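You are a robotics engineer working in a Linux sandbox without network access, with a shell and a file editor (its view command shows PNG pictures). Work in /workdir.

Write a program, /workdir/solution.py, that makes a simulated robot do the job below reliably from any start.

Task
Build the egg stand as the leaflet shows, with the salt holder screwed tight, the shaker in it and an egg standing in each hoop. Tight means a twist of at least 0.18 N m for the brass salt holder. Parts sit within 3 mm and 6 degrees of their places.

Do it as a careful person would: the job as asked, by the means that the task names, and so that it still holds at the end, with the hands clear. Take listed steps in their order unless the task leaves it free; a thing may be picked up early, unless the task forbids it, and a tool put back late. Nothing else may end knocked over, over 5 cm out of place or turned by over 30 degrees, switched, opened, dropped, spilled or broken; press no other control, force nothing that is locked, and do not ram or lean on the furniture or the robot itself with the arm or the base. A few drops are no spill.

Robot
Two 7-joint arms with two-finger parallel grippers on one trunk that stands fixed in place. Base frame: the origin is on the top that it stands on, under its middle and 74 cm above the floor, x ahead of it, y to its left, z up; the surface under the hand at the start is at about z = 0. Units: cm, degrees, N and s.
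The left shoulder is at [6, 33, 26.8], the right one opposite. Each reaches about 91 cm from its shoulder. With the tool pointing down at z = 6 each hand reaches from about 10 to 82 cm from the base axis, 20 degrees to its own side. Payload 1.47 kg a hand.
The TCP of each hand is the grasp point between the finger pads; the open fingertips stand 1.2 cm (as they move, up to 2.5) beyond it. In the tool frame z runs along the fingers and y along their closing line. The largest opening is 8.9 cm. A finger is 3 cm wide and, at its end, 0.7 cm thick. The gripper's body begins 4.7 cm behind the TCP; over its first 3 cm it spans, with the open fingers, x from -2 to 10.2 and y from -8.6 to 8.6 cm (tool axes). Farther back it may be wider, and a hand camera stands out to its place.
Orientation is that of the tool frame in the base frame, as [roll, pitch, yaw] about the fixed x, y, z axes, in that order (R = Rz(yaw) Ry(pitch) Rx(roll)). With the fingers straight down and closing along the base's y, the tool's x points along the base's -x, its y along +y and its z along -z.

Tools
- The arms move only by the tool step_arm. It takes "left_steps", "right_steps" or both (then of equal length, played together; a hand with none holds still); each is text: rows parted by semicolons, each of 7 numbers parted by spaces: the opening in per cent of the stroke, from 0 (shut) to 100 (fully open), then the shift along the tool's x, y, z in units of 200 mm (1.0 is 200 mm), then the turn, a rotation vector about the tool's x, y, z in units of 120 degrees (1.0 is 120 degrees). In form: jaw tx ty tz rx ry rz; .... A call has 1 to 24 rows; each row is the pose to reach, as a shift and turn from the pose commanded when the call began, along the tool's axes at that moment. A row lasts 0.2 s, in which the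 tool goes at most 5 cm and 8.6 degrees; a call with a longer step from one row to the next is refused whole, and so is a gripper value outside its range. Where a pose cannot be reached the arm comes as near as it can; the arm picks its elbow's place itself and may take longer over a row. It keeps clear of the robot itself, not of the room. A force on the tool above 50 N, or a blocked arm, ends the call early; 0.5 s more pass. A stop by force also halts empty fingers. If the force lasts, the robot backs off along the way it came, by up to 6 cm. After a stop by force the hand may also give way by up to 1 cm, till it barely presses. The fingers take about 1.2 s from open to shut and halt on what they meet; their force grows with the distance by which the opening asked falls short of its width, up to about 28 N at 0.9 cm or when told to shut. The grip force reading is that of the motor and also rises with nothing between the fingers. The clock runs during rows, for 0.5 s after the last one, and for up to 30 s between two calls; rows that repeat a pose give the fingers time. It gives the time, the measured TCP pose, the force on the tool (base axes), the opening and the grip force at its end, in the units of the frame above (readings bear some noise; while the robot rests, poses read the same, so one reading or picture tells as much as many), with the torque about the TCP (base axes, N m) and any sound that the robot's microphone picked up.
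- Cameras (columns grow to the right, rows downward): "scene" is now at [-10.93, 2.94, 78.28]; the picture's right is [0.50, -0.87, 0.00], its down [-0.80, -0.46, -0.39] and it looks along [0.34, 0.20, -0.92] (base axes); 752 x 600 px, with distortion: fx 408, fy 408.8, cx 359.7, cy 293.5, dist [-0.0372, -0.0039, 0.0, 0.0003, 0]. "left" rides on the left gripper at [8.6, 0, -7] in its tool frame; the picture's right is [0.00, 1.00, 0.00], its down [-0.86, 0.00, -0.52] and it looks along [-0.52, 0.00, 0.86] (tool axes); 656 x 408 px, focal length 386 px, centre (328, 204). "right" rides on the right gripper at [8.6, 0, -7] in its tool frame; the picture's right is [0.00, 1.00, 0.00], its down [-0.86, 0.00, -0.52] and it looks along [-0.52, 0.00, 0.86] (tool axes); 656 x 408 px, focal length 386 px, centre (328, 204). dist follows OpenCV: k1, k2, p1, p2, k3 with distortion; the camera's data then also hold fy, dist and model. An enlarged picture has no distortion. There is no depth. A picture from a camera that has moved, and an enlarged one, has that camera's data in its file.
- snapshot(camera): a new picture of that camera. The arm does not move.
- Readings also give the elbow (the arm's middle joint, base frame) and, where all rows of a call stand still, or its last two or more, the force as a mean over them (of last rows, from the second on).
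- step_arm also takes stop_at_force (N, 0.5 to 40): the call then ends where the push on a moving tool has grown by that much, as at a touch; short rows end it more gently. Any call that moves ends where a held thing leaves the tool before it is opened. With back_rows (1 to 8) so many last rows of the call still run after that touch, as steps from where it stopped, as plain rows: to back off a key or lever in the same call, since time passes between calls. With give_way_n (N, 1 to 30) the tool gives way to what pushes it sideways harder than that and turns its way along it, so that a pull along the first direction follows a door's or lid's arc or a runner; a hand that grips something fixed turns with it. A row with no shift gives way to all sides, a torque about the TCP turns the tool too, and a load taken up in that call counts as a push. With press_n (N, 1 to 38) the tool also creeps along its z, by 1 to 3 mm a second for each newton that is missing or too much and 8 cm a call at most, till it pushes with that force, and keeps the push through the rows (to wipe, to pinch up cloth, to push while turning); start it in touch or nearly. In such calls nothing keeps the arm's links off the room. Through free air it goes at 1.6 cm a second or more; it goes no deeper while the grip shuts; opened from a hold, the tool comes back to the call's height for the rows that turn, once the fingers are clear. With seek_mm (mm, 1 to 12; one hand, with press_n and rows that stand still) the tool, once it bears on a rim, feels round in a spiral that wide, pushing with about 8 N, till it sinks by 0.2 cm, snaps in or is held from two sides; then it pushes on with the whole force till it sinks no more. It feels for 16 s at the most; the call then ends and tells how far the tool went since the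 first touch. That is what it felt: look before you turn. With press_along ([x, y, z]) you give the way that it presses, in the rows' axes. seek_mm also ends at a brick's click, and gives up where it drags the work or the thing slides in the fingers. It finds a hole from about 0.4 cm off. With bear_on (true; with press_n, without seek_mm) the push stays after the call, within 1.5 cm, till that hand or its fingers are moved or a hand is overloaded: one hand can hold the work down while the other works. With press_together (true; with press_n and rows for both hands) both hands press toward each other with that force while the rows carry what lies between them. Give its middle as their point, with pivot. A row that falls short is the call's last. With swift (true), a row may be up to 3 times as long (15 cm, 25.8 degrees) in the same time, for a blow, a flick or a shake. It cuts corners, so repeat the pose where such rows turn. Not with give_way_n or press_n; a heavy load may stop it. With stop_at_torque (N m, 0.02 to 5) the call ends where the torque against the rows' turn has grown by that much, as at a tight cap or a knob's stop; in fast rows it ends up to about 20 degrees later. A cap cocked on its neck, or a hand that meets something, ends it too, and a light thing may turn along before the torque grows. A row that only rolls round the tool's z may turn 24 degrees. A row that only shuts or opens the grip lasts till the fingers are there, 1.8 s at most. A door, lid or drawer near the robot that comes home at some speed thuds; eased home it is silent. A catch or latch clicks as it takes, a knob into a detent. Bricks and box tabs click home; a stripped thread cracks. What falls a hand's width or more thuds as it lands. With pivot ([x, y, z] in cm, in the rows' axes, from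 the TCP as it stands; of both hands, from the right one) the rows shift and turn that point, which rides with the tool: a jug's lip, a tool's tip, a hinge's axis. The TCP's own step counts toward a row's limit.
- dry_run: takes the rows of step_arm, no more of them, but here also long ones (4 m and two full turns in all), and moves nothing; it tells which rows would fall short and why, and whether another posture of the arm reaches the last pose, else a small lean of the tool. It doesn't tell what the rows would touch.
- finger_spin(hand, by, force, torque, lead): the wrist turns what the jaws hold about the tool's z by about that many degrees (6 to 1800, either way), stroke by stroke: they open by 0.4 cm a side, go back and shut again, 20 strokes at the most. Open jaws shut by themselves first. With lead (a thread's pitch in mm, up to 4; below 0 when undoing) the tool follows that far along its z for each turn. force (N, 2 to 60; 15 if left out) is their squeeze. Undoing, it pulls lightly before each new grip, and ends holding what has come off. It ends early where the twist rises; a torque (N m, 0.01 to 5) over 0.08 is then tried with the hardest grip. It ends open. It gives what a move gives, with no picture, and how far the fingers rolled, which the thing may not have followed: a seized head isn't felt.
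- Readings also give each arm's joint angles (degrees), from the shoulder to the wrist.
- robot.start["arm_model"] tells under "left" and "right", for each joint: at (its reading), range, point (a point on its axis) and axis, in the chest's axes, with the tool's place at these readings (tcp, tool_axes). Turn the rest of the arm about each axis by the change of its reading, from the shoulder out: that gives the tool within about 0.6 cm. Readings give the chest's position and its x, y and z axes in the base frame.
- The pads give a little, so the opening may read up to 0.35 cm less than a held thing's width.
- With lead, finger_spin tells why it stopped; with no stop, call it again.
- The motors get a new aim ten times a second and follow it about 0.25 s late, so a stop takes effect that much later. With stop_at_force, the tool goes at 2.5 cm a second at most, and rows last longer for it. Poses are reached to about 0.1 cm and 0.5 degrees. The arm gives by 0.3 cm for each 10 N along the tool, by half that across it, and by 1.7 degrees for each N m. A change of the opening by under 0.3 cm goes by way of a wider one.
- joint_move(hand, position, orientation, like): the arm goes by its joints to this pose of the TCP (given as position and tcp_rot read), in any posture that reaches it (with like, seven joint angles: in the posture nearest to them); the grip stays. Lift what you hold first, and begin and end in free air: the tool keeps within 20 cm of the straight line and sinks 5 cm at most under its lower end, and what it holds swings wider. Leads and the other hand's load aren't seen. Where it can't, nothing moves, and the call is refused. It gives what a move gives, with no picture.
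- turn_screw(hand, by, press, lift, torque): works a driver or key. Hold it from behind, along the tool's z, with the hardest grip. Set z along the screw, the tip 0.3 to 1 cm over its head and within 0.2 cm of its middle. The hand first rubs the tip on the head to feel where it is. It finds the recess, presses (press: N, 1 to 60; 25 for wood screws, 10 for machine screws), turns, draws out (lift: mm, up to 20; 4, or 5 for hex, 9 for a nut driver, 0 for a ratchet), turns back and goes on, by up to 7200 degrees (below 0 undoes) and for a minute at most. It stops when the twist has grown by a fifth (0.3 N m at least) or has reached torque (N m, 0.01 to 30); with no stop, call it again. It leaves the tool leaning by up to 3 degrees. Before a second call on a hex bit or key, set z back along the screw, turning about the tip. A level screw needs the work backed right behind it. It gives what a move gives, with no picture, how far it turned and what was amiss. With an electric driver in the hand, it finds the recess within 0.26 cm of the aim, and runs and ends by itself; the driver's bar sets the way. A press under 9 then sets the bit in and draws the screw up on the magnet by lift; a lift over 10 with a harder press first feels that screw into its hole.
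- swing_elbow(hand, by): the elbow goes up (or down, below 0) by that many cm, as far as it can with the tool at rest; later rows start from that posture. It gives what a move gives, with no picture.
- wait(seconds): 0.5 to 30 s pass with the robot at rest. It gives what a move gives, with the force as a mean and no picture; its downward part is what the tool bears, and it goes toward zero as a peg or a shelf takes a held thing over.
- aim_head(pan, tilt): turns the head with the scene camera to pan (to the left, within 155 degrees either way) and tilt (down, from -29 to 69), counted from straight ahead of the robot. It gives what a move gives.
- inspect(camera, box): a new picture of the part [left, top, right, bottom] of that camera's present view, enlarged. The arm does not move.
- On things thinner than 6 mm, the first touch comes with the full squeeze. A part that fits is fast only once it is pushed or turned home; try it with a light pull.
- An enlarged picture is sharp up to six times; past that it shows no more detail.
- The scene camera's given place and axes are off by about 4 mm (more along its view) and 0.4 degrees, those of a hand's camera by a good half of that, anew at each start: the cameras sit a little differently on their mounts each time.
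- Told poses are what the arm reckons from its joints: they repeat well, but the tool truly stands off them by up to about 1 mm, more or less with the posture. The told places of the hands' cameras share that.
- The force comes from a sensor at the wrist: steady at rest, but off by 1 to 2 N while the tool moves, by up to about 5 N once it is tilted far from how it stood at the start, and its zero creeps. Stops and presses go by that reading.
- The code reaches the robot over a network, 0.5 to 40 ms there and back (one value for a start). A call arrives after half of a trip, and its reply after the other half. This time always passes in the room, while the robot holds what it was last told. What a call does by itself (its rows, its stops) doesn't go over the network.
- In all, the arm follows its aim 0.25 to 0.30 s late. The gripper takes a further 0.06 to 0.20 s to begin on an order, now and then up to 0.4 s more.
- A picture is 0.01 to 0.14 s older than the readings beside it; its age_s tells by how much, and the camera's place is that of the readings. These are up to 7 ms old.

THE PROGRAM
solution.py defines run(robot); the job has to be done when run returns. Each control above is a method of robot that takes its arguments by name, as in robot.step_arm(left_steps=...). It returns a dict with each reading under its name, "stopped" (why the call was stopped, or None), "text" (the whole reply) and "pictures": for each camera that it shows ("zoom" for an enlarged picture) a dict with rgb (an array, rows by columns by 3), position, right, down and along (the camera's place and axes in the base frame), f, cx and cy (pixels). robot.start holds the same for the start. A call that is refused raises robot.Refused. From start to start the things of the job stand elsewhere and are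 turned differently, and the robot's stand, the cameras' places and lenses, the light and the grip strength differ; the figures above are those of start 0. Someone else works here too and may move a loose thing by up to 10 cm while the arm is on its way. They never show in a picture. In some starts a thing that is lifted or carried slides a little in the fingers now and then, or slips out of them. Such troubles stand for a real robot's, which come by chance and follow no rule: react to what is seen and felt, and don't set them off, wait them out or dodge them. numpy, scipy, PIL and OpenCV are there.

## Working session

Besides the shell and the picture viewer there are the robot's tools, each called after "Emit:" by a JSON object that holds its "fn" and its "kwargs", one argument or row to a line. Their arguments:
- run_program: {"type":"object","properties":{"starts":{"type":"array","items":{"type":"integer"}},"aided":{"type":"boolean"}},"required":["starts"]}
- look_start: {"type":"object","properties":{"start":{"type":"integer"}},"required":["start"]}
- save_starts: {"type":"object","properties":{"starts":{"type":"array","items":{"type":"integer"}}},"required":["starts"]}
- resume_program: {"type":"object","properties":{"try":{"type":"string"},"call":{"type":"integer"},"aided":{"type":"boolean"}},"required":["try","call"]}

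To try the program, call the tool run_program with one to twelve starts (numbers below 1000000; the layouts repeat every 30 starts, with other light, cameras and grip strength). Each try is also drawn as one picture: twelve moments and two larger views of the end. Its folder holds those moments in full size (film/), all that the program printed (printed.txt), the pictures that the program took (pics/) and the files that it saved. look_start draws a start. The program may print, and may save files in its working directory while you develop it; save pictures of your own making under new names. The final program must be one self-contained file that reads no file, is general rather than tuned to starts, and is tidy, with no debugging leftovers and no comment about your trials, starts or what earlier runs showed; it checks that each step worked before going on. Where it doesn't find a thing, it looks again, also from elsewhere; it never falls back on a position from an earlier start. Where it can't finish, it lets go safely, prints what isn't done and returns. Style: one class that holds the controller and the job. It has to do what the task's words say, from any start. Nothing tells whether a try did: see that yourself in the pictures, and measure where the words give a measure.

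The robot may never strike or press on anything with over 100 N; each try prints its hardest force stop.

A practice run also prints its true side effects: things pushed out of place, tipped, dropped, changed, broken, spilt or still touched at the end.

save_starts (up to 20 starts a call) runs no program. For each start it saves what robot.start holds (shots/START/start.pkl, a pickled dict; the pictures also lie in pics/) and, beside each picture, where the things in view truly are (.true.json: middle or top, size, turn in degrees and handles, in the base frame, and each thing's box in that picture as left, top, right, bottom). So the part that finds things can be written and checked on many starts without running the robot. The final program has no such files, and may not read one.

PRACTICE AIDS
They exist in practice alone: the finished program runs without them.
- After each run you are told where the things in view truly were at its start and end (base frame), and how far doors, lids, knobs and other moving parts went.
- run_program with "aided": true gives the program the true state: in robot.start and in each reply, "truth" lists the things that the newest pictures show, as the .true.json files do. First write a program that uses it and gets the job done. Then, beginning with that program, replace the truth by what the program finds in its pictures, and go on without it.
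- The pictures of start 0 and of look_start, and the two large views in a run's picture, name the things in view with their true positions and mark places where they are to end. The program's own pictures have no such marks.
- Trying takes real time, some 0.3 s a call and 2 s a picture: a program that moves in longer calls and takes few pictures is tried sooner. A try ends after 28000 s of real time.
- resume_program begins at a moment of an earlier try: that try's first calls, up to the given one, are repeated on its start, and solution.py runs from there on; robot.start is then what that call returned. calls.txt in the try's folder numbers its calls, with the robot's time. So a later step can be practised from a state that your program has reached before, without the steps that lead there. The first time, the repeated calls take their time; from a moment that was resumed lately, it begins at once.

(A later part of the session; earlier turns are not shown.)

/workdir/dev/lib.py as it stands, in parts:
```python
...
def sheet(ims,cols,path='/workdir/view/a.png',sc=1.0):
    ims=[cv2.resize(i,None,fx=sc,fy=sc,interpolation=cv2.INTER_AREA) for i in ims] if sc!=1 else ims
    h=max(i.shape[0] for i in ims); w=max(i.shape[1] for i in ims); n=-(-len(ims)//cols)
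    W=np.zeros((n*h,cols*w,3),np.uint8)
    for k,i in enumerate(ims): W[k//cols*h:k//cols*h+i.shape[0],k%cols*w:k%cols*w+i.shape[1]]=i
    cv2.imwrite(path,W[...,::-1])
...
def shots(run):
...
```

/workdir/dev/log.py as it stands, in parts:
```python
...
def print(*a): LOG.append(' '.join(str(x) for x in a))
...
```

```bash
cd /workdir && awk '$1>=53 && $1<=86 || $1>=217 && $1<=229' runs/013_start22/log.txt | grep '^   ' | cut -c1-250; grep -A1 finger_spin runs/013_start22/log.txt | grep '>' | cut -c1-400; cat src/d_detect.py | sed -n 1,230p
```

```text
   54 t110 step_arm l {'stop_at_force': 6.0} p[35.32, -14.0, 19.36] F[-0.2, -0.2, -0.1] M[0.02, -0.1, 0.02] w2.24 g17.0 
   55 t112 step_arm l {'stop_at_force': 5.0} p[35.36, -14.03, 17.01] F[-0.1, -0.3, -0.2] M[0.03, -0.07, 0.01] w2.24 g16.9 
   57 t112 step_arm l {'stop_at_force': 5.0} p[35.37, -14.02, 17.04] F[-0.3, -0.4, -0.2] M[0.04, -0.1, 0.02] w2.24 g16.8 
   58 t113 wait r {'seconds': 0.5} p[21.0, -75.01, 40.0] F[0.17, 0.09, -0.07] M[-0.01, 0.03, 0.0] w8.88 g0.1 
   59 t117 step_arm l {'stop_at_force': 6.0} p[35.39, -13.98, 15.52] F[-0.1, -0.2, -0.1] M[0.03, -0.11, 0.03] w2.24 g16.7 
   60 t118 wait r {'seconds': 0.5} p[21.0, -75.01, 40.0] F[0.02, 0.11, -0.01] M[-0.01, 0.0, 0.02] w8.88 g0.0 
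   61 t123 step_arm l {'stop_at_force': 7.0} p[35.44, -13.98, 7.42] F[0.0, 0.1, 0.7] M[-0.02, -0.07, 0.03] w2.24 g15.4 stopped in row 23 (left hand): the force on the tool changed by as much as was asked; the comma
   62 t124 wait r {'seconds': 0.5} p[21.0, -75.01, 40.0] F[-0.07, -0.03, -0.04] M[0.0, 0.0, 0.01] w8.88 g0.0 
   64 t126 step_arm l {'stop_at_force': 10.0} p[35.71, -13.76, 7.43] F[4.6, 1.4, -2.2] M[0.14, -0.35, 0.05] w2.12 g16.5 
   65 t127 step_arm l {'stop_at_force': 8.0} p[35.72, -13.82, 7.27] F[0.4, 0.1, 0.3] M[0.06, -0.13, 0.02] w2.12 g16.8 stopped in row 3 (left hand): the force on the tool changed by as much as was asked; the comman
   66 t128 wait r {'seconds': 0.5} p[21.01, -75.01, 40.0] F[-0.1, 0.02, 0.03] M[0.03, -0.02, 0.01] w8.88 g0.1 
   68 t129 step_arm l {'stop_at_force': 10.0} p[35.72, -13.78, 7.33] F[0.1, -1.1, 0.3] M[-0.01, -0.06, 0.01] w2.12 g17.3 
   69 t130 step_arm l {'stop_at_force': 9.0} p[35.69, -13.78, 6.45] F[0.2, -1.1, 1.1] M[0.02, -0.14, 0.04] w2.12 g16.8 
   70 t132 step_arm l {'stop_at_force': 2.0} p[35.7, -13.78, 6.23] F[0.1, -0.2, -0.7] M[-0.01, -0.17, 0.09] w2.12 g16.5 stopped in row 5 (left hand): the force on the tool changed by as much as was asked; the comman
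   71 t133 wait r {'seconds': 0.5} p[21.0, -75.01, 40.0] F[-0.11, 0.04, 0.0] M[0.01, 0.01, 0.0] w8.88 g0.1 
   73 t134 step_arm l {'stop_at_force': 10.0} p[35.69, -13.78, 6.28] F[1.6, -2.8, -2.3] M[0.0, -0.14, 0.07] w2.12 g16.9 
   74 t135 step_arm l {'stop_at_force': 3.0} p[35.69, -13.78, 6.19] F[1.0, -0.8, -0.8] M[0.02, -0.15, 0.05] w2.12 g16.6 stopped in row 4 (left hand): the force on the tool changed by as much as was asked; the comman
   75 t136 wait r {'seconds': 0.5} p[21.0, -75.01, 40.0] F[-0.03, 0.02, 0.06] M[0.0, -0.02, 0.0] w8.88 g0.1 
   77 t137 step_arm l {'stop_at_force': 10.0} p[35.69, -13.79, 6.24] F[1.7, 1.3, -1.3] M[0.03, -0.14, 0.05] w2.12 g16.3 
   78 t139 step_arm l {'stop_at_force': 4.0} p[35.71, -13.82, 6.19] F[0.6, 0.6, -0.1] M[0.02, -0.15, 0.06] w2.12 g16.6 stopped in row 6 (left hand): the force on the tool changed by as much as was asked; the comman
   79 t140 wait r {'seconds': 0.5} p[21.0, -75.01, 40.0] F[0.0, 0.03, 0.12] M[0.01, 0.01, 0.0] w8.88 g0.1 
   81 t141 step_arm l {'stop_at_force': 10.0} p[35.69, -13.79, 6.26] F[1.5, 0.4, -1.3] M[0.05, -0.15, 0.03] w2.12 g16.5 
   82 t143 step_arm l {'stop_at_force': 5.0} p[35.66, -13.79, 6.01] F[0.6, 0.4, -0.7] M[0.05, -0.17, 0.04] w2.12 g16.9 stopped in row 7 (left hand): the force on the tool changed by as much as was asked; the comman
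   83 t144 step_arm l  p[35.61, -13.86, 6.02] F[-0.22, -0.26, 0.71] M[0.05, -0.15, 0.04] w3.08 g0.0 
   84 t146 step_arm l  p[35.31, -13.97, 19.35] F[-0.4, -0.6, 0.7] M[0.05, -0.12, 0.02] w3.08 g0.2 
   85 t147 step_arm l  p[37.99, -12.58, 21.37] F[-0.3, -0.5, 0.6] M[0.04, -0.11, 0.01] w3.08 g0.1 
   218 t377 step_arm l {'stop_at_force': 6.0} p[35.05, -14.35, 19.64] F[-0.2, 0.0, -1.1] M[0.01, -0.02, 0.0] w4.04 g21.8 
   219 t379 step_arm l {'stop_at_force': 5.0} p[35.08, -14.3, 17.3] F[0.2, -0.1, -0.9] M[0.01, 0.04, 0.01] w4.04 g21.9 
   221 t380 step_arm l {'stop_at_force': 5.0} p[35.08, -14.3, 17.32] F[0.0, -0.1, -0.9] M[0.02, 0.01, 0.0] w4.04 g22.4 
   222 t381 wait r {'seconds': 0.5} p[20.99, -74.99, 39.99] F[0.19, 0.18, -0.24] M[-0.03, 0.02, 0.0] w8.88 g0.1 
   223 t384 step_arm l {'stop_at_force': 3.0} p[35.13, -14.37, 16.32] F[1.0, -2.3, -1.6] M[-0.03, -0.06, 0.01] w4.04 g22.0 stopped in row 13 (left hand): the force on the tool changed by as much as was asked; the comma
   224 t426 finger_spin l {'by': 720, 'lead': 1.25, 'torque': 0.28, 'force': 15} p[34.78, -14.14, 16.06] F[-0.11, -0.12, -0.03] M[0.0, 0.01, 0.0] w6.08 g0.0 
   225 t478 finger_spin l {'by': 720, 'lead': 1.25, 'torque': 0.28, 'force': 15} p[34.78, -14.07, 15.86] F[-0.17, 0.16, -0.08] M[0.01, -0.01, -0.01] w6.08 g0.1 
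   226 t501 finger_spin l {'by': 720, 'lead': 1.25, 'torque': 0.28, 'force': 15} p[34.77, -14.08, 15.88] F[-0.05, -0.03, -0.07] M[0.01, 0.01, -0.01] w6.08 g0.0 the twist at the wrist rose to the torque asked for
   227 t502 step_arm l  p[35.01, -14.37, 19.65] F[-0.1, -0.4, -0.4] M[0.07, -0.01, -0.01] w6.08 g0.0 
   228 t503 step_arm l  p[34.96, -14.81, 21.68] F[-0.4, -0.1, -0.6] M[0.03, -0.05, 0.0] w6.08 g0.0 
      > fingers rolled: 720.0 | strokes: 5
      > fingers rolled: 720.0 | strokes: 5
      > fingers rolled: 11.0 | strokes: 2 | stopped: the twist at the wrist rose to the torque asked for


# ---------------------------------------------------------------- finding things

LEAFLET_WIDTH, LEAFLET_DEPTH, LEAFLET_HEIGHT, LEAFLET_LEAN = 42.0, 19.3, 26.5, 14.1
SHOULDERS = np.array([[6.0, 33.0, 0.0], [6.0, -33.0, 0.0]])
MAP_CELL = 0.25
MAP = np.stack(np.meshgrid(np.arange(-14, 76, MAP_CELL), np.arange(-75, 90, MAP_CELL), [0.0], indexing="ij"), -1)[:, :, 0]
COLOUR_OF = {"egg": "shell", "brass stem": "brass", "holder": "brass", "black stem": "dark", "shaker": "steel",
             "foot": "steel", "carrier": "steel"}


def ramp(x, start, end):
    return np.clip((x - start) / (end - start), 0.0, 1.0)


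def disc(outer, inner=-1.0):
    """An averaging kernel on the map: a disc or a ring."""
    steps = np.arange(-int(outer / MAP_CELL), int(outer / MAP_CELL) + 1) * MAP_CELL
    radius = np.hypot(*np.meshgrid(steps, steps))
    kernel = ((radius <= outer) & (radius > inner)).astype(np.float32)
    return kernel / kernel.sum()


def chroma(view):
    """Per pixel: log red over green, log green over blue, log green."""
    level = np.log(cv2.GaussianBlur(view.rgb.astype(np.float32), (0, 0), 1.0) + 4)
    return np.stack([level[..., 0] - level[..., 1], level[..., 1] - level[..., 2], level[..., 1]], -1)


def table_colour(views):
    """The wood's chroma as one camera sees it."""
    points = MAP[::6, ::6].reshape(-1, 3)
    points = points[(points[:, 0] > 0) & (points[:, 0] < 50)]
    seen = np.concatenate([sample(chroma(v), project(v, points[in_sight(v, points)])) for v in views])
    return np.median(seen[seen[:, 1] > np.median(seen[:, 1]) - 0.15], 0)


def paint(view, wood):
    """Adds to a view how much each pixel looks like each material."""
    red, yellow, level = np.moveaxis(chroma(view) - wood.astype(np.float32), -1, 0)
    hue = cv2.GaussianBlur(red - 0.55 * yellow, (0, 0), 1.0)
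    plain = (np.abs(hue) < 0.045) & (np.abs(yellow) < 0.18)
    if plain.mean() > 0.2:
        hue -= np.median(hue[plain])
    table = ramp(np.abs(hue), 0.06, 0.03) * ramp(yellow, -0.22, -0.13) * ramp(yellow, 0.28, 0.16)
    weight, weighted = (cv2.blur(m, (61, 61)) for m in (table + 1e-3, table * level))
    light = level - weighted / weight
    view.colours = {
        "table": table * ramp(light, -0.9, -0.6),
        "shell": ramp(hue, 0.025, 0.06) * ramp(hue, 0.3, 0.2) * ramp(yellow, -0.25, -0.15) * ramp(light, -1.2, -0.8),
        "brass": ramp(yellow, 0.14, 0.28) * ramp(hue, 0.06, 0.0) * ramp(red - 0.1 * yellow, -0.05, 0.02),
        "steel": ramp(yellow, -0.11, -0.22) * ramp(hue, 0.16, 0.1),
        "dark": ramp(light, -0.25, -0.6) * ramp(yellow, 0.35, 0.15) * ramp(hue, 0.15, 0.09)}


def leaflet_corners(leaflet):
    section = [(0, 0), (LEAFLET_DEPTH, 0), (LEAFLET_LEAN, LEAFLET_HEIGHT)]
    corners = [(back, side * LEAFLET_WIDTH / 2, z) for back, z in section for side in (1, -1)]
    return leaflet.origin + np.array(corners) @ leaflet.axes.T


def seen_map(view, colour, z, leaflet=None):
    """One material's share over the map at height z, and where the view shows that map."""
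    points = MAP + z * UP
    coarse = in_sight(view, points[::2, ::2]).astype(np.uint8)
    valid = cv2.resize(coarse, MAP.shape[1::-1], interpolation=cv2.INTER_NEAREST) > 0
    pixels = project(view, points)
    if leaflet is not None:
        corners = leaflet_corners(leaflet)
        if np.all((corners - view.eye) @ view.axes[:, 2] > 1.0):
            cover = np.zeros(view.size[::-1], np.float32)
            cv2.fillConvexPoly(cover, cv2.convexHull(project(view, corners).astype(np.int32)), 1.0)
            valid &= sample(cover, pixels) < 0.5
        back, side, _ = np.moveaxis((points - leaflet.origin) @ leaflet.axes, -1, 0)
        valid &= (back < 0) | (np.abs(side) > LEAFLET_WIDTH / 2)
    return sample(view.colours[colour], pixels) * valid, valid


def peaks(score, least, apart, most):
    """The highest places of a score over the map, as (score, place)."""
    top = (score >= ndimage.maximum_filter(score, int(2 * apart / MAP_CELL) + 1)) & (score > least)
    found = []
    for value, place in sorted(zip(score[top], MAP[top]), key=lambda item: -item[0]):
        if len(found) < most and all(flat_distance(place, other) > apart for _, other in found):
            found.append((float(value), place))
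    return found


def on_robot(places):
    near_arm = flat_distance(places[..., None, :], SHOULDERS).min(-1) < 6.5
    return near_arm | (flat_distance(places, np.zeros(3)) < 5.2)


def pooled_map(views, colour, z, leaflet=None):
    shares, valid = (np.array(a) for a in zip(*(seen_map(view, colour, z, leaflet) for view in views)))
    return (shares.sum(0) / valid.sum(0).clip(1)).astype(np.float32), valid.any(0)


def bare_table(views):
    """Where any view shows the table's wood, and where any view looks at all."""
    shares, valid = (np.array(a) for a in zip(*(seen_map(view, "table", 0.0) for view in views)))
    return shares.max(0), valid.any(0)


def find_leaflet(views, near):
    """The leaflet nearest to a place, found by its lower front edge and two ends."""
    bare, seen = bare_table(views)
    signed = ((0.5 - bare) * seen).astype(np.float32)
    steps = np.arange(-100, 101) * MAP_CELL
    grid = np.stack(np.meshgrid(steps, steps, [0.0], indexing="ij"), -1)[:, :, 0]
    best = (0.0, None)
    for yaw in np.arange(-20.0, 21.0, 2.0):
        back, side, _ = np.moveaxis(grid @ turn(yaw * UP), -1, 0)
        inside = (back > 0) & (back < 3) & (np.abs(side) < LEAFLET_WIDTH / 2)
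        around = (back > -2) & (back < 3) & (np.abs(side) < LEAFLET_WIDTH / 2 + 2) & ~inside
        score = cv2.filter2D(signed, -1, (inside / inside.sum() - around / around.sum()).astype(np.float32))
        for value, place in peaks(score * (flat_distance(MAP, near) < 42), 0.5, 10.0, 1):
            if value > best[0]:
                best = (value, Record(origin=place, axes=turn(yaw * UP)))
    return best[1]


def candidates(views, kind, leaflet):
    """Places on the table where the colours suggest a part of this kind, each with a yaw."""
    part, colour = PARTS[kind], COLOUR_OF[kind]
    if kind == "foot":
        share, _ = pooled_map(views, colour, 0.5, leaflet)
        score = cv2.filter2D(share, -1, disc(6.4)) - cv2.filter2D(share, -1, disc(8.2, 7.1))
        return [(place, 0.0) for _, place in peaks(score * ~on_robot(MAP), 0.35, 6.0, 3)]
    if kind == "carrier":
        share, _ = pooled_map(views, colour, HOOP_HEIGHT, leaflet)
        hoop = cv2.filter2D(share, -1, disc(HOOP_OUTER, HOOP_INNER)) - cv2.filter2D(share, -1, disc(1.3))
        yaws = np.arange(0.0, 60.0, 3.0)
        scores = np.array([np.mean([np.roll(hoop, -np.round(p[:2] / MAP_CELL).astype(int), (0, 1))
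                                    for p in HOOP_PLACES @ turn(yaw * UP).T], 0) for yaw in yaws])
        return [(place, yaws[scores[(slice(None), *map_cell(place))].argmax()])
                for _, place in peaks(scores.max(0), 0.15, 6.0, 2)]
    found = []
    for view in views:
        share, valid = seen_map(view, colour, part.height / 2, leaflet)
        score = (cv2.filter2D(share, -1, disc(0.9 * part.radius))
                 - cv2.filter2D(share, -1, disc(2 * part.radius + 0.8, 1.4 * part.radius + 0.4)))
        found += peaks(score * valid * ~on_robot(MAP), 0.3, part.radius, 8 if kind == "egg" else 4)
    places = []
    for _, place in sorted(found, key=lambda item: -item[0]):
        if all(flat_distance(place, other) > 0.8 * part.radius for other in places):
            places.append(place)
    return [(place, 0.0) for place in places[:20 if kind == "egg" else 8]]


def map_cell(places):
    cells = np.round((places[..., :2] - MAP[0, 0, :2]) / MAP_CELL).astype(int)
    return tuple(np.moveaxis(cells.clip(0, np.array(MAP.shape[:2]) - 1), -1, 0))


def middle_of(thing):
    return thing.origin + thing.axes[:, 2] * PARTS[thing.kind].height / 2


def tilt_of(thing):
    return float(angle_between(thing.axes[:, 2], UP))


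def outline(thing, eye, count=32):
    """Points all round a thing's outline as seen from eye, and the outward direction at each."""
    r, h = PARTS[thing.kind].bodies[0].profile.T
    ways = heading(np.arange(25) * 15.0 + 7.0) @ shortest_turn(UP, middle_of(thing) - eye).T
    local = ways @ thing.axes
    corner = np.argmax(np.outer(flat_distance(local, np.zeros(3)), r) + np.outer(local[:, 2], h), 1)
    points = thing.origin + (unit(local * [1, 1, 0]) * r[corner, None] + UP * h[corner, None]) @ thing.axes.T
    gone = np.append(0.0, np.cumsum(np.linalg.norm(np.diff(points + 0.4 * ways, axis=0), axis=1)))
    even = np.linspace(0.0, gone[-1], count, endpoint=False)
    return (np.stack([np.interp(even, gone, column) for column in a.T], 1) for a in (points, ways))


def probes(view, thing):
    """Pixels inside a thing's outline and pixels just outside it; None if it is mostly out of sight."""
    if thing.kind == "carrier":
        ring, tops = heading(np.arange(12) * 30.0), HOOP_PLACES[:, None] + HOOP_HEIGHT * UP
        inner, outer = (thing.origin + (tops + radius * ring).reshape(-1, 3) @ thing.axes.T
                        for radius in ((HOOP_INNER + HOOP_OUTER) / 2, HOOP_INNER - 0.6))
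    else:
        points, ways = outline(thing, view.eye)
        inner, outer = np.concatenate([points - 0.35 * ways, (points[::2] + points.mean(0)) / 2]), points + 0.45 * ways
    shown = [in_sight(view, points) for points in (inner, outer)]
    if shown[0].mean() < 0.5 or shown[1].mean() < 0.25:
        return None
    return project(view, inner[shown[0]]), project(view, outer[shown[1]])


def likeness(views, thing, shifts=np.zeros((1, 3)), apart=True):
    """How well the colours bear a thing out (0 to 1), for each shift of it; apart, they must end at its outline."""
    scores = []
    for view in views:
        pixels, share = probes(view, thing), view.colours[COLOUR_OF[thing.kind]]
        if pixels is not None:
            moves = (project(view, middle_of(thing) + shifts) - project(view, middle_of(thing)))[:, None]
            inside, around = (sample(share, p + moves).mean(1) for p in pixels)
            scores.append(inside - apart * around)
    return np.mean(scores, 0).clip(0) if scores else np.zeros(len(shifts))


def moved(thing, shift=np.zeros(3), twist=np.zeros(3)):
    """A thing turned about its middle by a rotation vector, and shifted."""
    middle, rotation = middle_of(thing), turn(twist)
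    return Record(**{**vars(thing), "origin": middle + shift + rotation @ (thing.origin - middle), "axes": rotation @ thing.axes})


def flipped(thing):
    return moved(thing, twist=180.0 * thing.axes[:, 0])


def resting_poses(kind, place, yaw):
    """The ways a part can rest with its middle over a place: standing first, then lying or upside down."""
    part = PARTS[kind]
    poses = [(turn(yaw * UP), part.height / 2)]
    if kind not in ("foot", "carrier"):
        lean = {"egg": 93.0}.get(kind, 90.0)
        ways = np.arange(0.0, 180.0 if "stem" in kind else 360.0, 30.0)
        poses += [(turn(way * UP) @ turn([0.0, lean, 0.0]), part.radius) for way in ways]
    if kind == "holder":
        poses.append((turn([180.0, 0.0, 0.0]), part.height / 2))
    return [Record(kind=kind, origin=np.array([*place[:2], z]) - axes[:, 2] * part.height / 2, axes=axes)
            for axes, z in poses]


def settle(views, thing, reach, free=False):
    """Fits a resting thing to the views and scores it; it keeps its height and lean unless free."""
    part = PARTS[thing.kind]
```

```bash
cd /workdir && sed -n 70,119p src/e_motion.py; cat dev/lib.py; awk '$1>=51 && $1<=63' runs/013_start11/log.txt | grep '^   ' | grep -v wait | cut -c1-200
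```

```text
def hand_balls(width):
    """Balls that cover the whole hand at this opening."""
    tip, gap = fingertip(width), width / 2
    balls = []
    for side in (1, -1):
        balls += [(x, side * (gap + 0.35), tip - z, 0.37) for x in (-1.25, 0, 1.25) for z in (0.37, 1.2, 2.3, 3.5)]
        balls += [(x, side * (gap + 0.75), tip - z, 0.68) for x in (-0.3, 0.3) for z in (1.55, 2.6)]
        balls += [(x, side * (gap + 1.0), tip - 4.5, 1.1) for x in (-0.6, 0.6)]
        balls += [(0, side * (gap + 2.6), tip - 6.0, 1.1), (0, side * (gap + 3.6), tip - 7.4, 1.4)]
    return np.concatenate([balls, BODY_BALLS])


def placed(balls, tcp, tool):
    """Balls given in the tool frame, for each of many tool poses."""
    centres = tcp[:, None] + balls[:, :3] @ tool.transpose(0, 2, 1)
    return np.concatenate([centres, np.broadcast_to(balls[:, 3:], centres.shape[:2] + (1,))], -1)


def link_balls(points):
    """Balls that cover an arm from the shoulder (the first) to the wrist (the last)."""
    shoulder, upper, elbow, wrist = (points[:, j] for j in (1, 2, 3, 5))
    chain = [(shoulder, 9.5), (0.6 * shoulder + 0.4 * upper, 7.0), (0.3 * shoulder + 0.7 * upper, 6.5), (elbow, 9.5)]
    chain += [(elbow + t * (wrist - elbow), 7.5) for t in (0.25, 0.5, 0.75)] + [(wrist, 7.0)]
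    return np.stack([np.concatenate([p, np.full((len(p), 1), r)], 1) for p, r in chain], 1)


def gap_between(a, b):
    """Least distance between two sets of balls, for each pose."""
    apart = np.linalg.norm(a[:, :, None, :3] - b[:, None, :, :3], axis=-1)
    return (apart - a[:, :, None, 3] - b[:, None, :, 3]).min((1, 2))


# ---------------------------------------------------------------- what stands in the way

def column(place, radius, top, bottom=-5.0, rounding=0.0):
    return (place[0], place[1], radius, bottom, top, rounding)


def robot_columns():
    """The two arms' bases, and the mast that carries the scene camera."""
    mast = [column((0.0, 0.0), 5.0, 4.8), column((0.0, 0.0), 4.6, 7.5), column((0.0, 0.0), 3.6, 12.0),
            column((5.0, 0.0), 3.2, 12.0, 9.0), column((6.8, 1.3), 1.7, 12.0, 9.0), column((6.8, -1.3), 1.7, 12.0, 9.0),
            column((-7.5, 0.0), 4.5, 14.0, 8.5)]
    mast += [column((1.0 - 0.155 * z, 0.0), 3.2, z + 8, z) for z in range(12, 70, 8)]
    bases = [column(place + [x, 0, 0], radius, top) for place in SHOULDERS
             for x, radius, top in ((0, 6.4, 1.5), (0, 5.2, 22.0), (-7, 3.8, 8.0))]
    return mast + bases


import glob,json,sys,pickle,os
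src=''.join(open(f).read() for f in sorted(glob.glob('/workdir/src/[a-e]_*.py')))
exec(compile(src,'lib_src','exec'))
np.set_printoptions(precision=3,suppress=True,linewidth=170)
def loadpic(path):
    d=json.load(open(path[:-4]+'.json')); d={k:(np.array(v) if isinstance(v,list) else v) for k,v in d.items()}
    d['rgb']=cv2.imread(path)[...,::-1].copy(); return d
def loadview(path,width=8.89,mount=np.zeros(6)):
    p=loadpic(path); A=np.stack([p[k] for k in ('right','down','along')],1); R=Rotation.from_matrix(A@CAMERA_AXES.T).as_matrix()
    return make_view(p,p['position']-R@CAMERA_PLACE,R,width,mount)
def draw(view,items,img=None,spacing=5):
    im=(255*(view.rgb/255)**0.75).astype(np.uint8).copy() if img is None else img
    for bodies,o,A in items:
        e=visible_edges(view,bodies,o,A,spacing)
        for u,v in e.pixels: cv2.circle(im,(int(round(u*8)),int(round(v*8))),6,(0,255,0),-1,cv2.LINE_AA,3)
    return im
def sheet(ims,cols,path='/workdir/view/a.png',sc=1.0):
    ims=[cv2.resize(i,None,fx=sc,fy=sc,interpolation=cv2.INTER_AREA) for i in ims] if sc!=1 else ims
    h=max(i.shape[0] for i in ims); w=max(i.shape[1] for i in ims); n=-(-len(ims)//cols)
    W=np.zeros((n*h,cols*w,3),np.uint8)
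    for k,i in enumerate(ims): W[k//cols*h:k//cols*h+i.shape[0],k%cols*w:k%cols*w+i.shape[1]]=i
    cv2.imwrite(path,W[...,::-1])
NAMES={'egg stand foot':'foot','short brass stem':'brass stem','egg carrier':'carrier','long black stem':'black stem','brass salt holder':'holder','blue salt shaker':'shaker','boiled egg':'egg'}
def surveys(pat='runs/*/survey.pkl'):
    for f in sorted(glob.glob('/workdir/'+pat)):
        d=pickle.load(open(f,'rb')); s=int(f.split('start')[-1].split('/')[0]); T=[]
        for t in d['truth']:
            if not any(u['name']==t['name'] and flat_distance(u['centre'],t['centre'])<1 for u in T): T.append(t)
        vs=[]
        for v in d['views']:
            w=make_view(v['pic'],np.array(v['tcp']),Rotation.from_euler('xyz',v['rot'],degrees=True).as_matrix(),8.89,np.zeros(6)); w.hand=v['hand']; w.q=v['q']; vs.append(w)
        yield s,vs,T,d
def shots(run):
    out=[]
    for d in pickle.load(open(glob.glob(f'/workdir/runs/{run}*/shots.pkl')[0],'rb')):
        v=make_view(d['pic'],d['tcp'],d['tool'],d['width'],d['mount']); v.d=Record(**d)
        for k in ('held','stand'):
            if d[k]: setattr(v.d,k,Record(**d[k]))
        v.d.fitted=[Record(**t) for t in d['fitted']]; v.d.loose=[Record(**t) for t in d['loose']]
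        out.append(v)
    return out
def crop(view,items,at,rad,size=420,gamma=0.7,spacing=4):
    c=project(view,np.array(at,float)); r=rad*view.f/np.linalg.norm(at-view.eye); k=size/2/r
    M=np.array([[k,0,size/2-k*c[0]],[0,k,size/2-k*c[1]]])
    im=cv2.warpAffine((255*(view.rgb/255)**gamma).astype(np.uint8),M,(size,size),flags=cv2.INTER_CUBIC)
    for bodies,o,A in items:
        e=visible_edges(view,bodies,o,A,spacing)
        for u,v in e.pixels@M[:,:2].T+M[:,2]: cv2.circle(im,(int(round(u*8)),int(round(v*8))),7,(0,255,0),-1,cv2.LINE_AA,3)
    return im
def thing_from(t):
    k=NAMES[t['name']]; A=turn(t['yaw']*UP)
    if t['tilt']>5: A=turn(t['yaw']*UP)@turn([0,t['tilt'],0.])
    off=t['tilt']>5 or t['centre'][2]>3.1 and k=='egg'
    return Record(kind=k,axes=A,origin=np.array(t['centre'])*[1,1,1 if off else 0]-(A[:,2]*PARTS[k].height/2 if off else 0))
def calibrated(only=()):
    for s,vs,T,d in surveys():
        if only and s not in only: continue
        path=f'/tmp/mount{s}.pkl'
        if os.path.exists(path): M=pickle.load(open(path,'rb'))
        else:
            th=[thing_from(t) for t in T if t['name'] in NAMES and t['tilt']<5]
            B=[Record(**{**vars(b),'at':t.origin+t.axes@b.at}) for t in th for b in PARTS[t.kind].bodies]; M={}
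            for h in HANDS:
                M[h]=np.zeros(6)
                for reach in (1.0,0.4): fit_shape([v for v in vs if v.hand==h],B,np.zeros(3),np.eye(3),[0.03]*3+[0]*3,reach,mount=M[h])
            pickle.dump(M,open(path,'wb'))
        for h in HANDS:
            w=table_colour([v for v in vs if v.hand==h])
            for v in vs:
                if v.hand==h: paint(v,w); set_mount(v,M[h])
        yield s,vs,T,d
   52 t110 step_arm l {'stop_at_force': 6.0} p[39.04, 5.46, 19.5] F[0.7, 1.1, -0.9] M[-0.15, 0.08, 0.07] w2.27 g27.2 
   53 t111 step_arm l {'stop_at_force': 5.0} p[39.0, 5.46, 17.08] F[0.5, 1.4, -0.5] M[-0.17, 0.03, 0.1] w2.27 g27.0 
   55 t112 step_arm l {'stop_at_force': 5.0} p[39.0, 5.46, 17.08] F[0.5, 1.3, -0.7] M[-0.16, 0.05, 0.09] w2.27 g26.5 
   57 t117 step_arm l {'stop_at_force': 6.0} p[39.02, 5.43, 15.53] F[0.4, 1.3, -0.6] M[-0.16, 0.03, 0.08] w2.27 g26.2 
   59 t123 step_arm l {'stop_at_force': 7.0} p[39.02, 5.43, 6.39] F[0.8, 1.2, -0.6] M[-0.17, 0.05, 0.08] w2.27 g27.6 
   60 t126 step_arm l {'stop_at_force': 2.0} p[39.0, 5.43, 5.81] F[0.5, 1.3, 0.3] M[-0.17, 0.04, 0.09] w2.27 g27.2 stopped in row 10 (left hand): the force on the tool changed by as much as was asked;
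   61 t127 step_arm l  p[38.99, 5.44, 5.8] F[0.53, 1.33, 0.31] M[-0.17, 0.05, 0.09] w3.12 g0.0 
   62 t129 step_arm l  p[39.04, 5.45, 19.51] F[0.4, 1.4, 0.1] M[-0.17, 0.04, 0.08] w3.12 g0.0 
   63 t130 step_arm l  p[41.89, 6.28, 21.5] F[0.2, 1.2, 0.1] M[-0.16, 0.02, 0.08] w3.12 g0.1 
```

```bash
cd /workdir && sed -n 228,304p src/d_detect.py; sed -n 1,206p src/c_vision.py
```

```text
def settle(views, thing, reach, free=False):
    """Fits a resting thing to the views and scores it; it keeps its height and lean unless free."""
    part = PARTS[thing.kind]
    spin = 10.0 if thing.kind == "carrier" or 5.0 < tilt_of(thing) < 175.0 else 0.0
    spread = [1.0, 1.0, 0.5, 20.0, 20.0, 20.0] if free else [1.0, 1.0, 0.08, 0.0, 0.0, spin]
    origin, axes, support = fit_shape(views, part.bodies, thing.origin, thing.axes, spread, reach,
                                      pivot=part.height / 2)
    seen = Record(kind=thing.kind, origin=origin, axes=axes, support=support)
    seen.score = math.sqrt(support) * float(likeness(views, seen)[0])
    return seen


def locate(views, poses, span=1.5):
    """The best fit among some poses of a part, each slid over the table by up to span; None if none shows."""
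    steps = np.linspace(-span, span, 13)
    shifts = np.stack(np.meshgrid(steps, steps, [0.0]), -1).reshape(-1, 3)
    scores = np.array([likeness(views, pose, shifts) for pose in poses])
    scores[0] += 0.05
    order = [i for i in np.argsort(-scores.max(1))[:3] if scores[i].max() > max(0.3, scores.max() - 0.15)]
    fits = {i: settle(views, moved(poses[i], shifts[scores[i].argmax()]), 0.2 + span / 6) for i in order}
    return fits[max(fits, key=lambda i: fits[i].score + 0.05 * (i == 0))] if fits else None


def examine(views, thing):
    """The pose of a thing that may lean any way, from close views."""
    leans = [turn(way * UP) @ turn([0.0, lean, 0.0]) for lean in (35.0, 65.0, 90.0, 120.0, 150.0) for way in range(0, 360, 45)]
    middle, half = middle_of(thing), PARTS[thing.kind].height / 2
    poses = [thing] + [Record(kind=thing.kind, origin=middle - half * axes[:, 2], axes=axes) for axes in [np.eye(3)] + leans]
    shifts = np.stack(np.meshgrid(*[np.linspace(-1.2, 1.2, 7)] * 3), -1).reshape(-1, 3)
    scores = np.array([likeness(views, pose, shifts) for pose in poses])
    starts = [thing] + [moved(poses[i], shifts[scores[i].argmax()]) for i in np.argsort(-scores.max(1))[:3]]
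    best = max((settle(views, pose, 0.6, free=True) for pose in starts), key=lambda fit: fit.score)
    if thing.kind != "carrier":
        both = [settle(views, pose, 0.3, free=True) for pose in (best, flipped(best))]
        best = max(both, key=lambda fit: sum(settle([view], fit, 0.15, free=True).score for view in views))
    return flipped(best) if "stem" in thing.kind and tilt_of(best) > 90.0 else best


def blank_out(view, things):
    """Takes some things' pixels out of a view's colours."""
    for thing in things:
        points, ways = outline(thing, view.eye)
        if np.all((points - view.eye) @ view.axes[:, 2] > 1.0):
            for share in view.colours.values():
                cv2.fillConvexPoly(share, project(view, points + 0.3 * ways).astype(np.int32), 0.0)


def recognise(views, kind, place, yaw):
    """The best resting pose of this kind of part near a place; None if the views deny it."""
    poses, showing, denials = resting_poses(kind, place, yaw), [], 0
    for view in views:
        pixels = probes(view, poses[0])
        if pixels is not None:
            share, table = (sample(view.colours[colour], pixels[0]).mean() for colour in (COLOUR_OF[kind], "table"))
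            showing += [(share, view)] * bool(share > 0.25)
            denials += table > 0.85 and share < 0.1
    if denials >= len(showing):
        return None
    return locate([view for _, view in sorted(showing, key=lambda item: -item[0])[:3]], poses)


def overlap(a, b):
    """Whether two sightings claim the same room."""
    room = sum(min(PARTS[thing.kind].radius, 2.2) for thing in (a, b))
    return flat_distance(middle_of(a), middle_of(b)) < 0.8 * room


def find_things(views, kinds, leaflet):
    """All likely parts of these kinds in painted views, the surest first. Those far from the leaflet count less."""
    found = [recognise(views, kind, place, yaw) for kind in kinds for place, yaw in candidates(views, kind, leaflet)]
    found, things = [thing for thing in found if thing is not None], []
    for thing in found if leaflet is not None else ():
        thing.score *= ramp(abs((middle_of(thing) - leaflet.origin) @ leaflet.axes[:, 1]), 62.0, 48.0)
    for thing in sorted(found, key=lambda thing: -thing.score):
        if thing.score > 0.25 and not any(overlap(thing, other) for other in things):
            things.append(thing)
    return things


# ---------------------------------------------------------------- pictures

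CAMERA_PLACE = np.array([8.6, 0.0, -7.0])
CAMERA_AXES = np.array([[0.0, -0.8563, -0.5165], [1.0, 0.0, 0.0], [0.0, -0.5165, 0.8563]])
CAMERA_SIZE, CAMERA_FOCAL = np.array([656, 408]), 386.0


def fingertip(width):
    """How far the fingertips stand beyond the TCP at this opening."""
    return math.sqrt(5.5 ** 2 - (width / 2 - 0.9) ** 2) - 3.0


def make_view(picture, tcp, tool, width, mount):
    """A picture with its camera's pose, put right by mount (shift and turn in the camera's axes)."""
    axes = Rotation.from_matrix(np.stack([picture[k] for k in ("right", "down", "along")], 1)).as_matrix()
    tone = cv2.GaussianBlur(np.log(picture["rgb"].astype(np.float32) + 20), (0, 0), 1.0)
    grey = tone.mean(2, keepdims=True)
    view = Record(rgb=picture["rgb"], tone=grey + 2.0 * (tone - grey), f=picture["f"], tcp=tcp, tool=tool,
                  centre=np.array([picture["cx"], picture["cy"]]) - 0.5, size=np.array(tone.shape[1::-1]),
                  told=(np.array(picture["position"], float), axes), width=width, blocked_by=())
    set_mount(view, mount)
    return view


def set_mount(view, mount):
    eye, axes = view.told
    view.eye, view.axes = eye + axes @ mount[:3], axes @ turn(mount[3:])


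def project(view, points):
    local = (points - view.eye) @ view.axes
    return view.centre + view.f * local[..., :2] / np.maximum(local[..., 2:], 1e-3)


def ray(view, pixels):
    flat = (np.asarray(pixels, float) - view.centre) / view.f
    return unit(np.concatenate([flat, np.ones_like(flat[..., :1])], -1) @ view.axes.T)


def on_level(view, pixels, z):
    """Where the rays through these pixels come down to height z."""
    way = ray(view, pixels)
    return view.eye + way * ((z - view.eye[2]) / np.minimum(way[..., 2], -1e-3))[..., None]


def behind_fingers(view, points):
    eye = view.tool.T @ (view.eye - view.tcp)
    way = (points - view.eye) @ view.tool
    way = np.where(np.abs(way) < 1e-9, 1e-9, way)
    tip, gap = fingertip(view.width), view.width / 2
    hidden = np.zeros(points.shape[:-1], bool)
    for half, inner, outer, end in ((1.75, gap - 0.1, gap + 0.85, tip + 0.15), (1.1, gap, gap + 1.55, tip - 0.7),
                                    (1.8, gap - 0.1, gap + 2.4, tip - 3.5)):
        for side in (1, -1):
            t = (np.array([[-half, side * inner, -6.0], [half, side * outer, end]]) - eye) / way[..., None, :]
            enter, leave = t.min(-2).max(-1), t.max(-2).min(-1)
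            hidden |= (enter < leave) & (enter < 1.0) & (leave > 0.0)
    return hidden


def in_sight(view, points, border=3):
    pixels = project(view, points)
    shown = np.all((pixels > border) & (pixels < view.size - 1 - border), -1) & ~behind_fingers(view, points)
    for *centre, radius in view.blocked_by:
        way, to_ball = points - view.eye, np.array(centre) - view.eye
        nearest = np.clip(way @ to_ball / np.sum(way ** 2, -1), 0.0, 1.0)
        shown &= np.linalg.norm(way * nearest[..., None] - to_ball, axis=-1) > radius
    return shown


def past(view, balls):
    """The same view, without what lies behind some balls."""
    return Record(**{**vars(view), "blocked_by": balls})


def sample(image, pixels):
    """The image's values at any array of pixel places."""
    flat = pixels.reshape(-1, 2).astype(np.float32)
    padded = np.zeros(((len(flat) // 512 + 1) * 512, 2), np.float32)
    padded[:len(flat)] = flat
    values = cv2.remap(image, padded.reshape(-1, 512, 2), None, cv2.INTER_LINEAR, borderMode=cv2.BORDER_REPLICATE)
    return values.reshape(len(padded), *image.shape[2:])[:len(flat)].reshape(pixels.shape[:-1] + image.shape[2:])


# ---------------------------------------------------------------- fitting shapes to edges

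def visible_edges(view, bodies, origin, axes, spacing=5.0):
    """Edge points of a part in a view: place, direction across the edge, pixel, and pixels per cm."""
    gap = max(spacing * np.linalg.norm(origin - view.eye) / view.f, 0.06)
    points, along = part_edges(bodies, origin, axes, view.eye, gap)
    keep = in_sight(view, points)
    points, along = points[keep], along[keep]
    across = unit(np.cross(along, points - view.eye))
    pixels = project(view, points)
    run = unit(project(view, points + 0.01 * along) - pixels)
    normal = run[:, ::-1] * [1, -1]
    scale = np.sum((project(view, points + 0.01 * across) - pixels) * normal, 1) / 0.01
    return Record(points=points, across=across, pixels=pixels, run=run, normal=normal * np.sign(scale)[:, None],
                  scale=np.abs(scale))


def edge_profiles(view, edges, reach):
    """Edge strength along each point's normal, for whole pixel offsets from -reach to reach."""
    steps = np.arange(-reach - 1, reach + 2)
    pixels = (edges.pixels[:, None, None] + edges.normal[:, None, None] * steps[:, None, None]
              + edges.run[:, None, None] * np.array([-2.0, 0.0, 2.0])[:, None])
    tone = sample(view.tone, pixels).mean(2)
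    return np.linalg.norm(tone[:, 2:] - tone[:, :-2], axis=-1)


def nearest_edges(view, edges, reach):
    """Offset in pixels from each point to the best edge near it, and that edge's clearness (0 to 1)."""
    strength = edge_profiles(view, edges, reach + 1)
    inner = strength[:, 1:-1]
    steps = np.arange(-reach, reach + 1)
    peak = (inner >= strength[:, :-2]) & (inner >= strength[:, 2:])
    best = np.argmax(peak * np.sqrt(inner) * np.exp(-0.8 * (steps / reach) ** 2), 1)
    rows = np.arange(len(best))
    before, here, after = (strength[rows, best + k] for k in range(3))
    offset = steps[best] + (0.5 * (after - before) / np.maximum(2 * here - before - after, 1e-6)).clip(-0.5, 0.5)
    return offset, peak[rows, best] * np.clip((here - 0.04) / 0.12, 0.0, 1.0)


def best_shift(view, bodies, origin, axes, span):
    """Slides a part's edges over the picture by up to span cm; gives the best pixel shift and its score."""
    edges = visible_edges(view, bodies, origin, axes, spacing=8.0)
    if len(edges.points) < 8:
        return np.zeros(2), 0.0
    shrink = max(1.0, np.median(edges.scale) / 25.0)
    tone = cv2.resize(view.tone, None, fx=1 / shrink, fy=1 / shrink, interpolation=cv2.INTER_AREA)
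    reach = int(span * np.median(edges.scale) / shrink) + 1
    slopes = [np.pad(cv2.Sobel(tone, cv2.CV_32F, *d) / 4, ((reach + 1,) * 2, (reach + 1,) * 2, (0, 0)))
              for d in ((1, 0), (0, 1))]
    score = np.zeros((2 * reach + 1, 2 * reach + 1), np.float32)
    for (u, v), normal in zip(np.round((edges.pixels + 0.5) / shrink - 0.5).astype(int) + 1, edges.normal):
        dx, dy = (s[v:v + 2 * reach + 1, u:u + 2 * reach + 1] for s in slopes)
        across = np.linalg.norm(dx * normal[0] + dy * normal[1], axis=-1)
        along = np.linalg.norm(dx * normal[1] - dy * normal[0], axis=-1)
        score += np.clip((across - along) / 0.25, 0.0, 1.0)
    row, col = np.unravel_index(np.argmax(score), score.shape)
    return (np.array([col, row]) - reach) * shrink, float(score[row, col]) / len(edges.points)


def fit_shape(views, bodies, origin, axes, spread, reach=0.4, frame=np.eye(3), pivot=0.0, mount=None):
    """Moves a part until its edges lie on those in the views.

    spread gives how far it may be off: three shifts and three turns about the axes of frame, the
    turns about the point pivot cm up its axis. With a mount, that is refined too, in place.
    Gives origin, axes and the share of the edge points that found an edge.
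    """
    sigma = np.array(spread, float).clip(1e-4)
    if mount is not None:
        sigma = np.concatenate([sigma, [0.3, 0.3, 0.3, 0.4, 0.4, 0.4]])
    state = np.zeros(len(sigma))
    middle, first_axes, support = origin + pivot * axes[:, 2], axes, 0.0
    for window in np.geomspace(reach, min(reach, 0.04), 6):
        rows, misses, weights, widths = [], [], [], []
        for view in views:
            edges = visible_edges(view, bodies, origin, axes)
            if len(edges.points) < 4:
                continue
            pixels = max(2, int(round(window * np.median(edges.scale))))
            offset, clearness = nearest_edges(view, edges, pixels)
            row = [edges.across @ frame,
                   np.radians(np.cross(edges.points - origin - pivot * axes[:, 2], edges.across)) @ frame]
            if mount is not None:
                row += [-edges.across @ view.axes,
                        -np.radians(np.cross(edges.points - view.eye, edges.across)) @ view.axes]
            rows.append(np.hstack(row))
            misses.append(offset / edges.scale)
            weights.append(clearness)
            widths.append(max(1.0, pixels / 3) / edges.scale)
        if not rows:
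            return origin, axes, 0.0
        rows, misses, weights, widths = (np.concatenate(a) for a in (rows, misses, weights, widths))
        step = np.zeros(len(sigma))
        for slack in (4.0, 2.0, 1.0, 1.0):
            fitting = 1 / (1 + ((misses - rows @ step) / (slack * widths)) ** 2) ** 2
            weighted = rows.T * (0.2 * weights * fitting / widths ** 2)
            step = np.linalg.solve(weighted @ rows + np.diag(sigma ** -2.0), weighted @ misses - state / sigma ** 2)
        support = float(np.mean(weights * (np.abs(misses - rows @ step) < 1.5 * widths)))
        state += step
        axes = turn(frame @ state[3:6]) @ first_axes
        origin = middle + frame @ state[:3] - pivot * axes[:, 2]
        if mount is not None:
            mount += step[6:]
            for view in views:
                set_mount(view, mount)
    return origin, axes, support


def search_shape(views, bodies, origin, axes, twists, span, spread, frame=np.eye(3), pivot=0.0):
    """Like fit_shape, for a part that may have turned by any of twists and shifted by up to span."""
    view, middle, guesses = views[0], origin + pivot * axes[:, 2], []
    ways = frame * np.array(spread[:3])
    slope = (project(view, middle + 0.01 * ways.T) - project(view, middle)).T / 0.01
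    for twist in twists:
        turned = turn(twist) @ axes
        shift, score = best_shift(view, bodies, middle - pivot * turned[:, 2], turned, span)
        move = ways @ slope.T @ np.linalg.solve(slope @ slope.T + np.eye(2), shift)
        guesses.append((score, middle + move - pivot * turned[:, 2], turned))
    guesses.sort(key=lambda guess: -guess[0])
    return max((fit_shape(views, bodies, *guess[1:], spread, 0.4, frame, pivot) for guess in guesses[:3]),
               key=lambda fit: fit[2])
```

```bash
cd /workdir && sed -n 55,70p src/e_motion.py; cat > dev/t8.py <<'E'
exec(open('/workdir/dev/lib.py').read())
V=shots(sys.argv[1]); ns=[int(a) for a in sys.argv[2:]]
ims=[]
for v in V:
    if v.d.n in ns:
        im=(255*(v.rgb/255)**0.75).astype(np.uint8); cv2.putText(im,f'{v.d.n} {v.d.by}',(5,20),0,0.6,(255,0,0),2); ims.append(im)
if not ims: print([(v.d.n,v.d.by) for v in V])
else: sheet(ims,2)
E
rm -f view/a.png; python3 dev/t8.py 013_start22 56 63 67 80 116 151
```

```text
    return q, reached


def joint_room(chain, postures):
    return np.minimum(postures - chain.low, chain.high - postures).min(-1)


# Balls (x, y, z, radius in the tool frame) that cover the gripper's body, its camera and the box opposite.
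BODY_BALLS = np.array(
    [(x, y, -6.2, 1.6) for x in (-0.7, 1.2) for y in (-3.8, -1.3, 1.3, 3.8)]
    + [(0.2, y, -9.3, 3.1) for y in (-2.4, 0.0, 2.4)] + [(0.0, y, -12.8, 3.9) for y in (-1.3, 1.3)]
    + [(0.0, 0.0, -17.5, 4.6), (0.0, 0.0, -22.5, 5.0), (0.0, -4.8, -15.5, 1.5)]
    + [(9.1, 0.0, -8.0, 2.0), (7.0, 0.0, -9.8, 1.1), (5.2, 0.0, -11.0, 1.1)]
    + [(-4.6, y, z, 1.75) for y in (-1.1, 1.1) for z in (-9.3, -11.2)])
```

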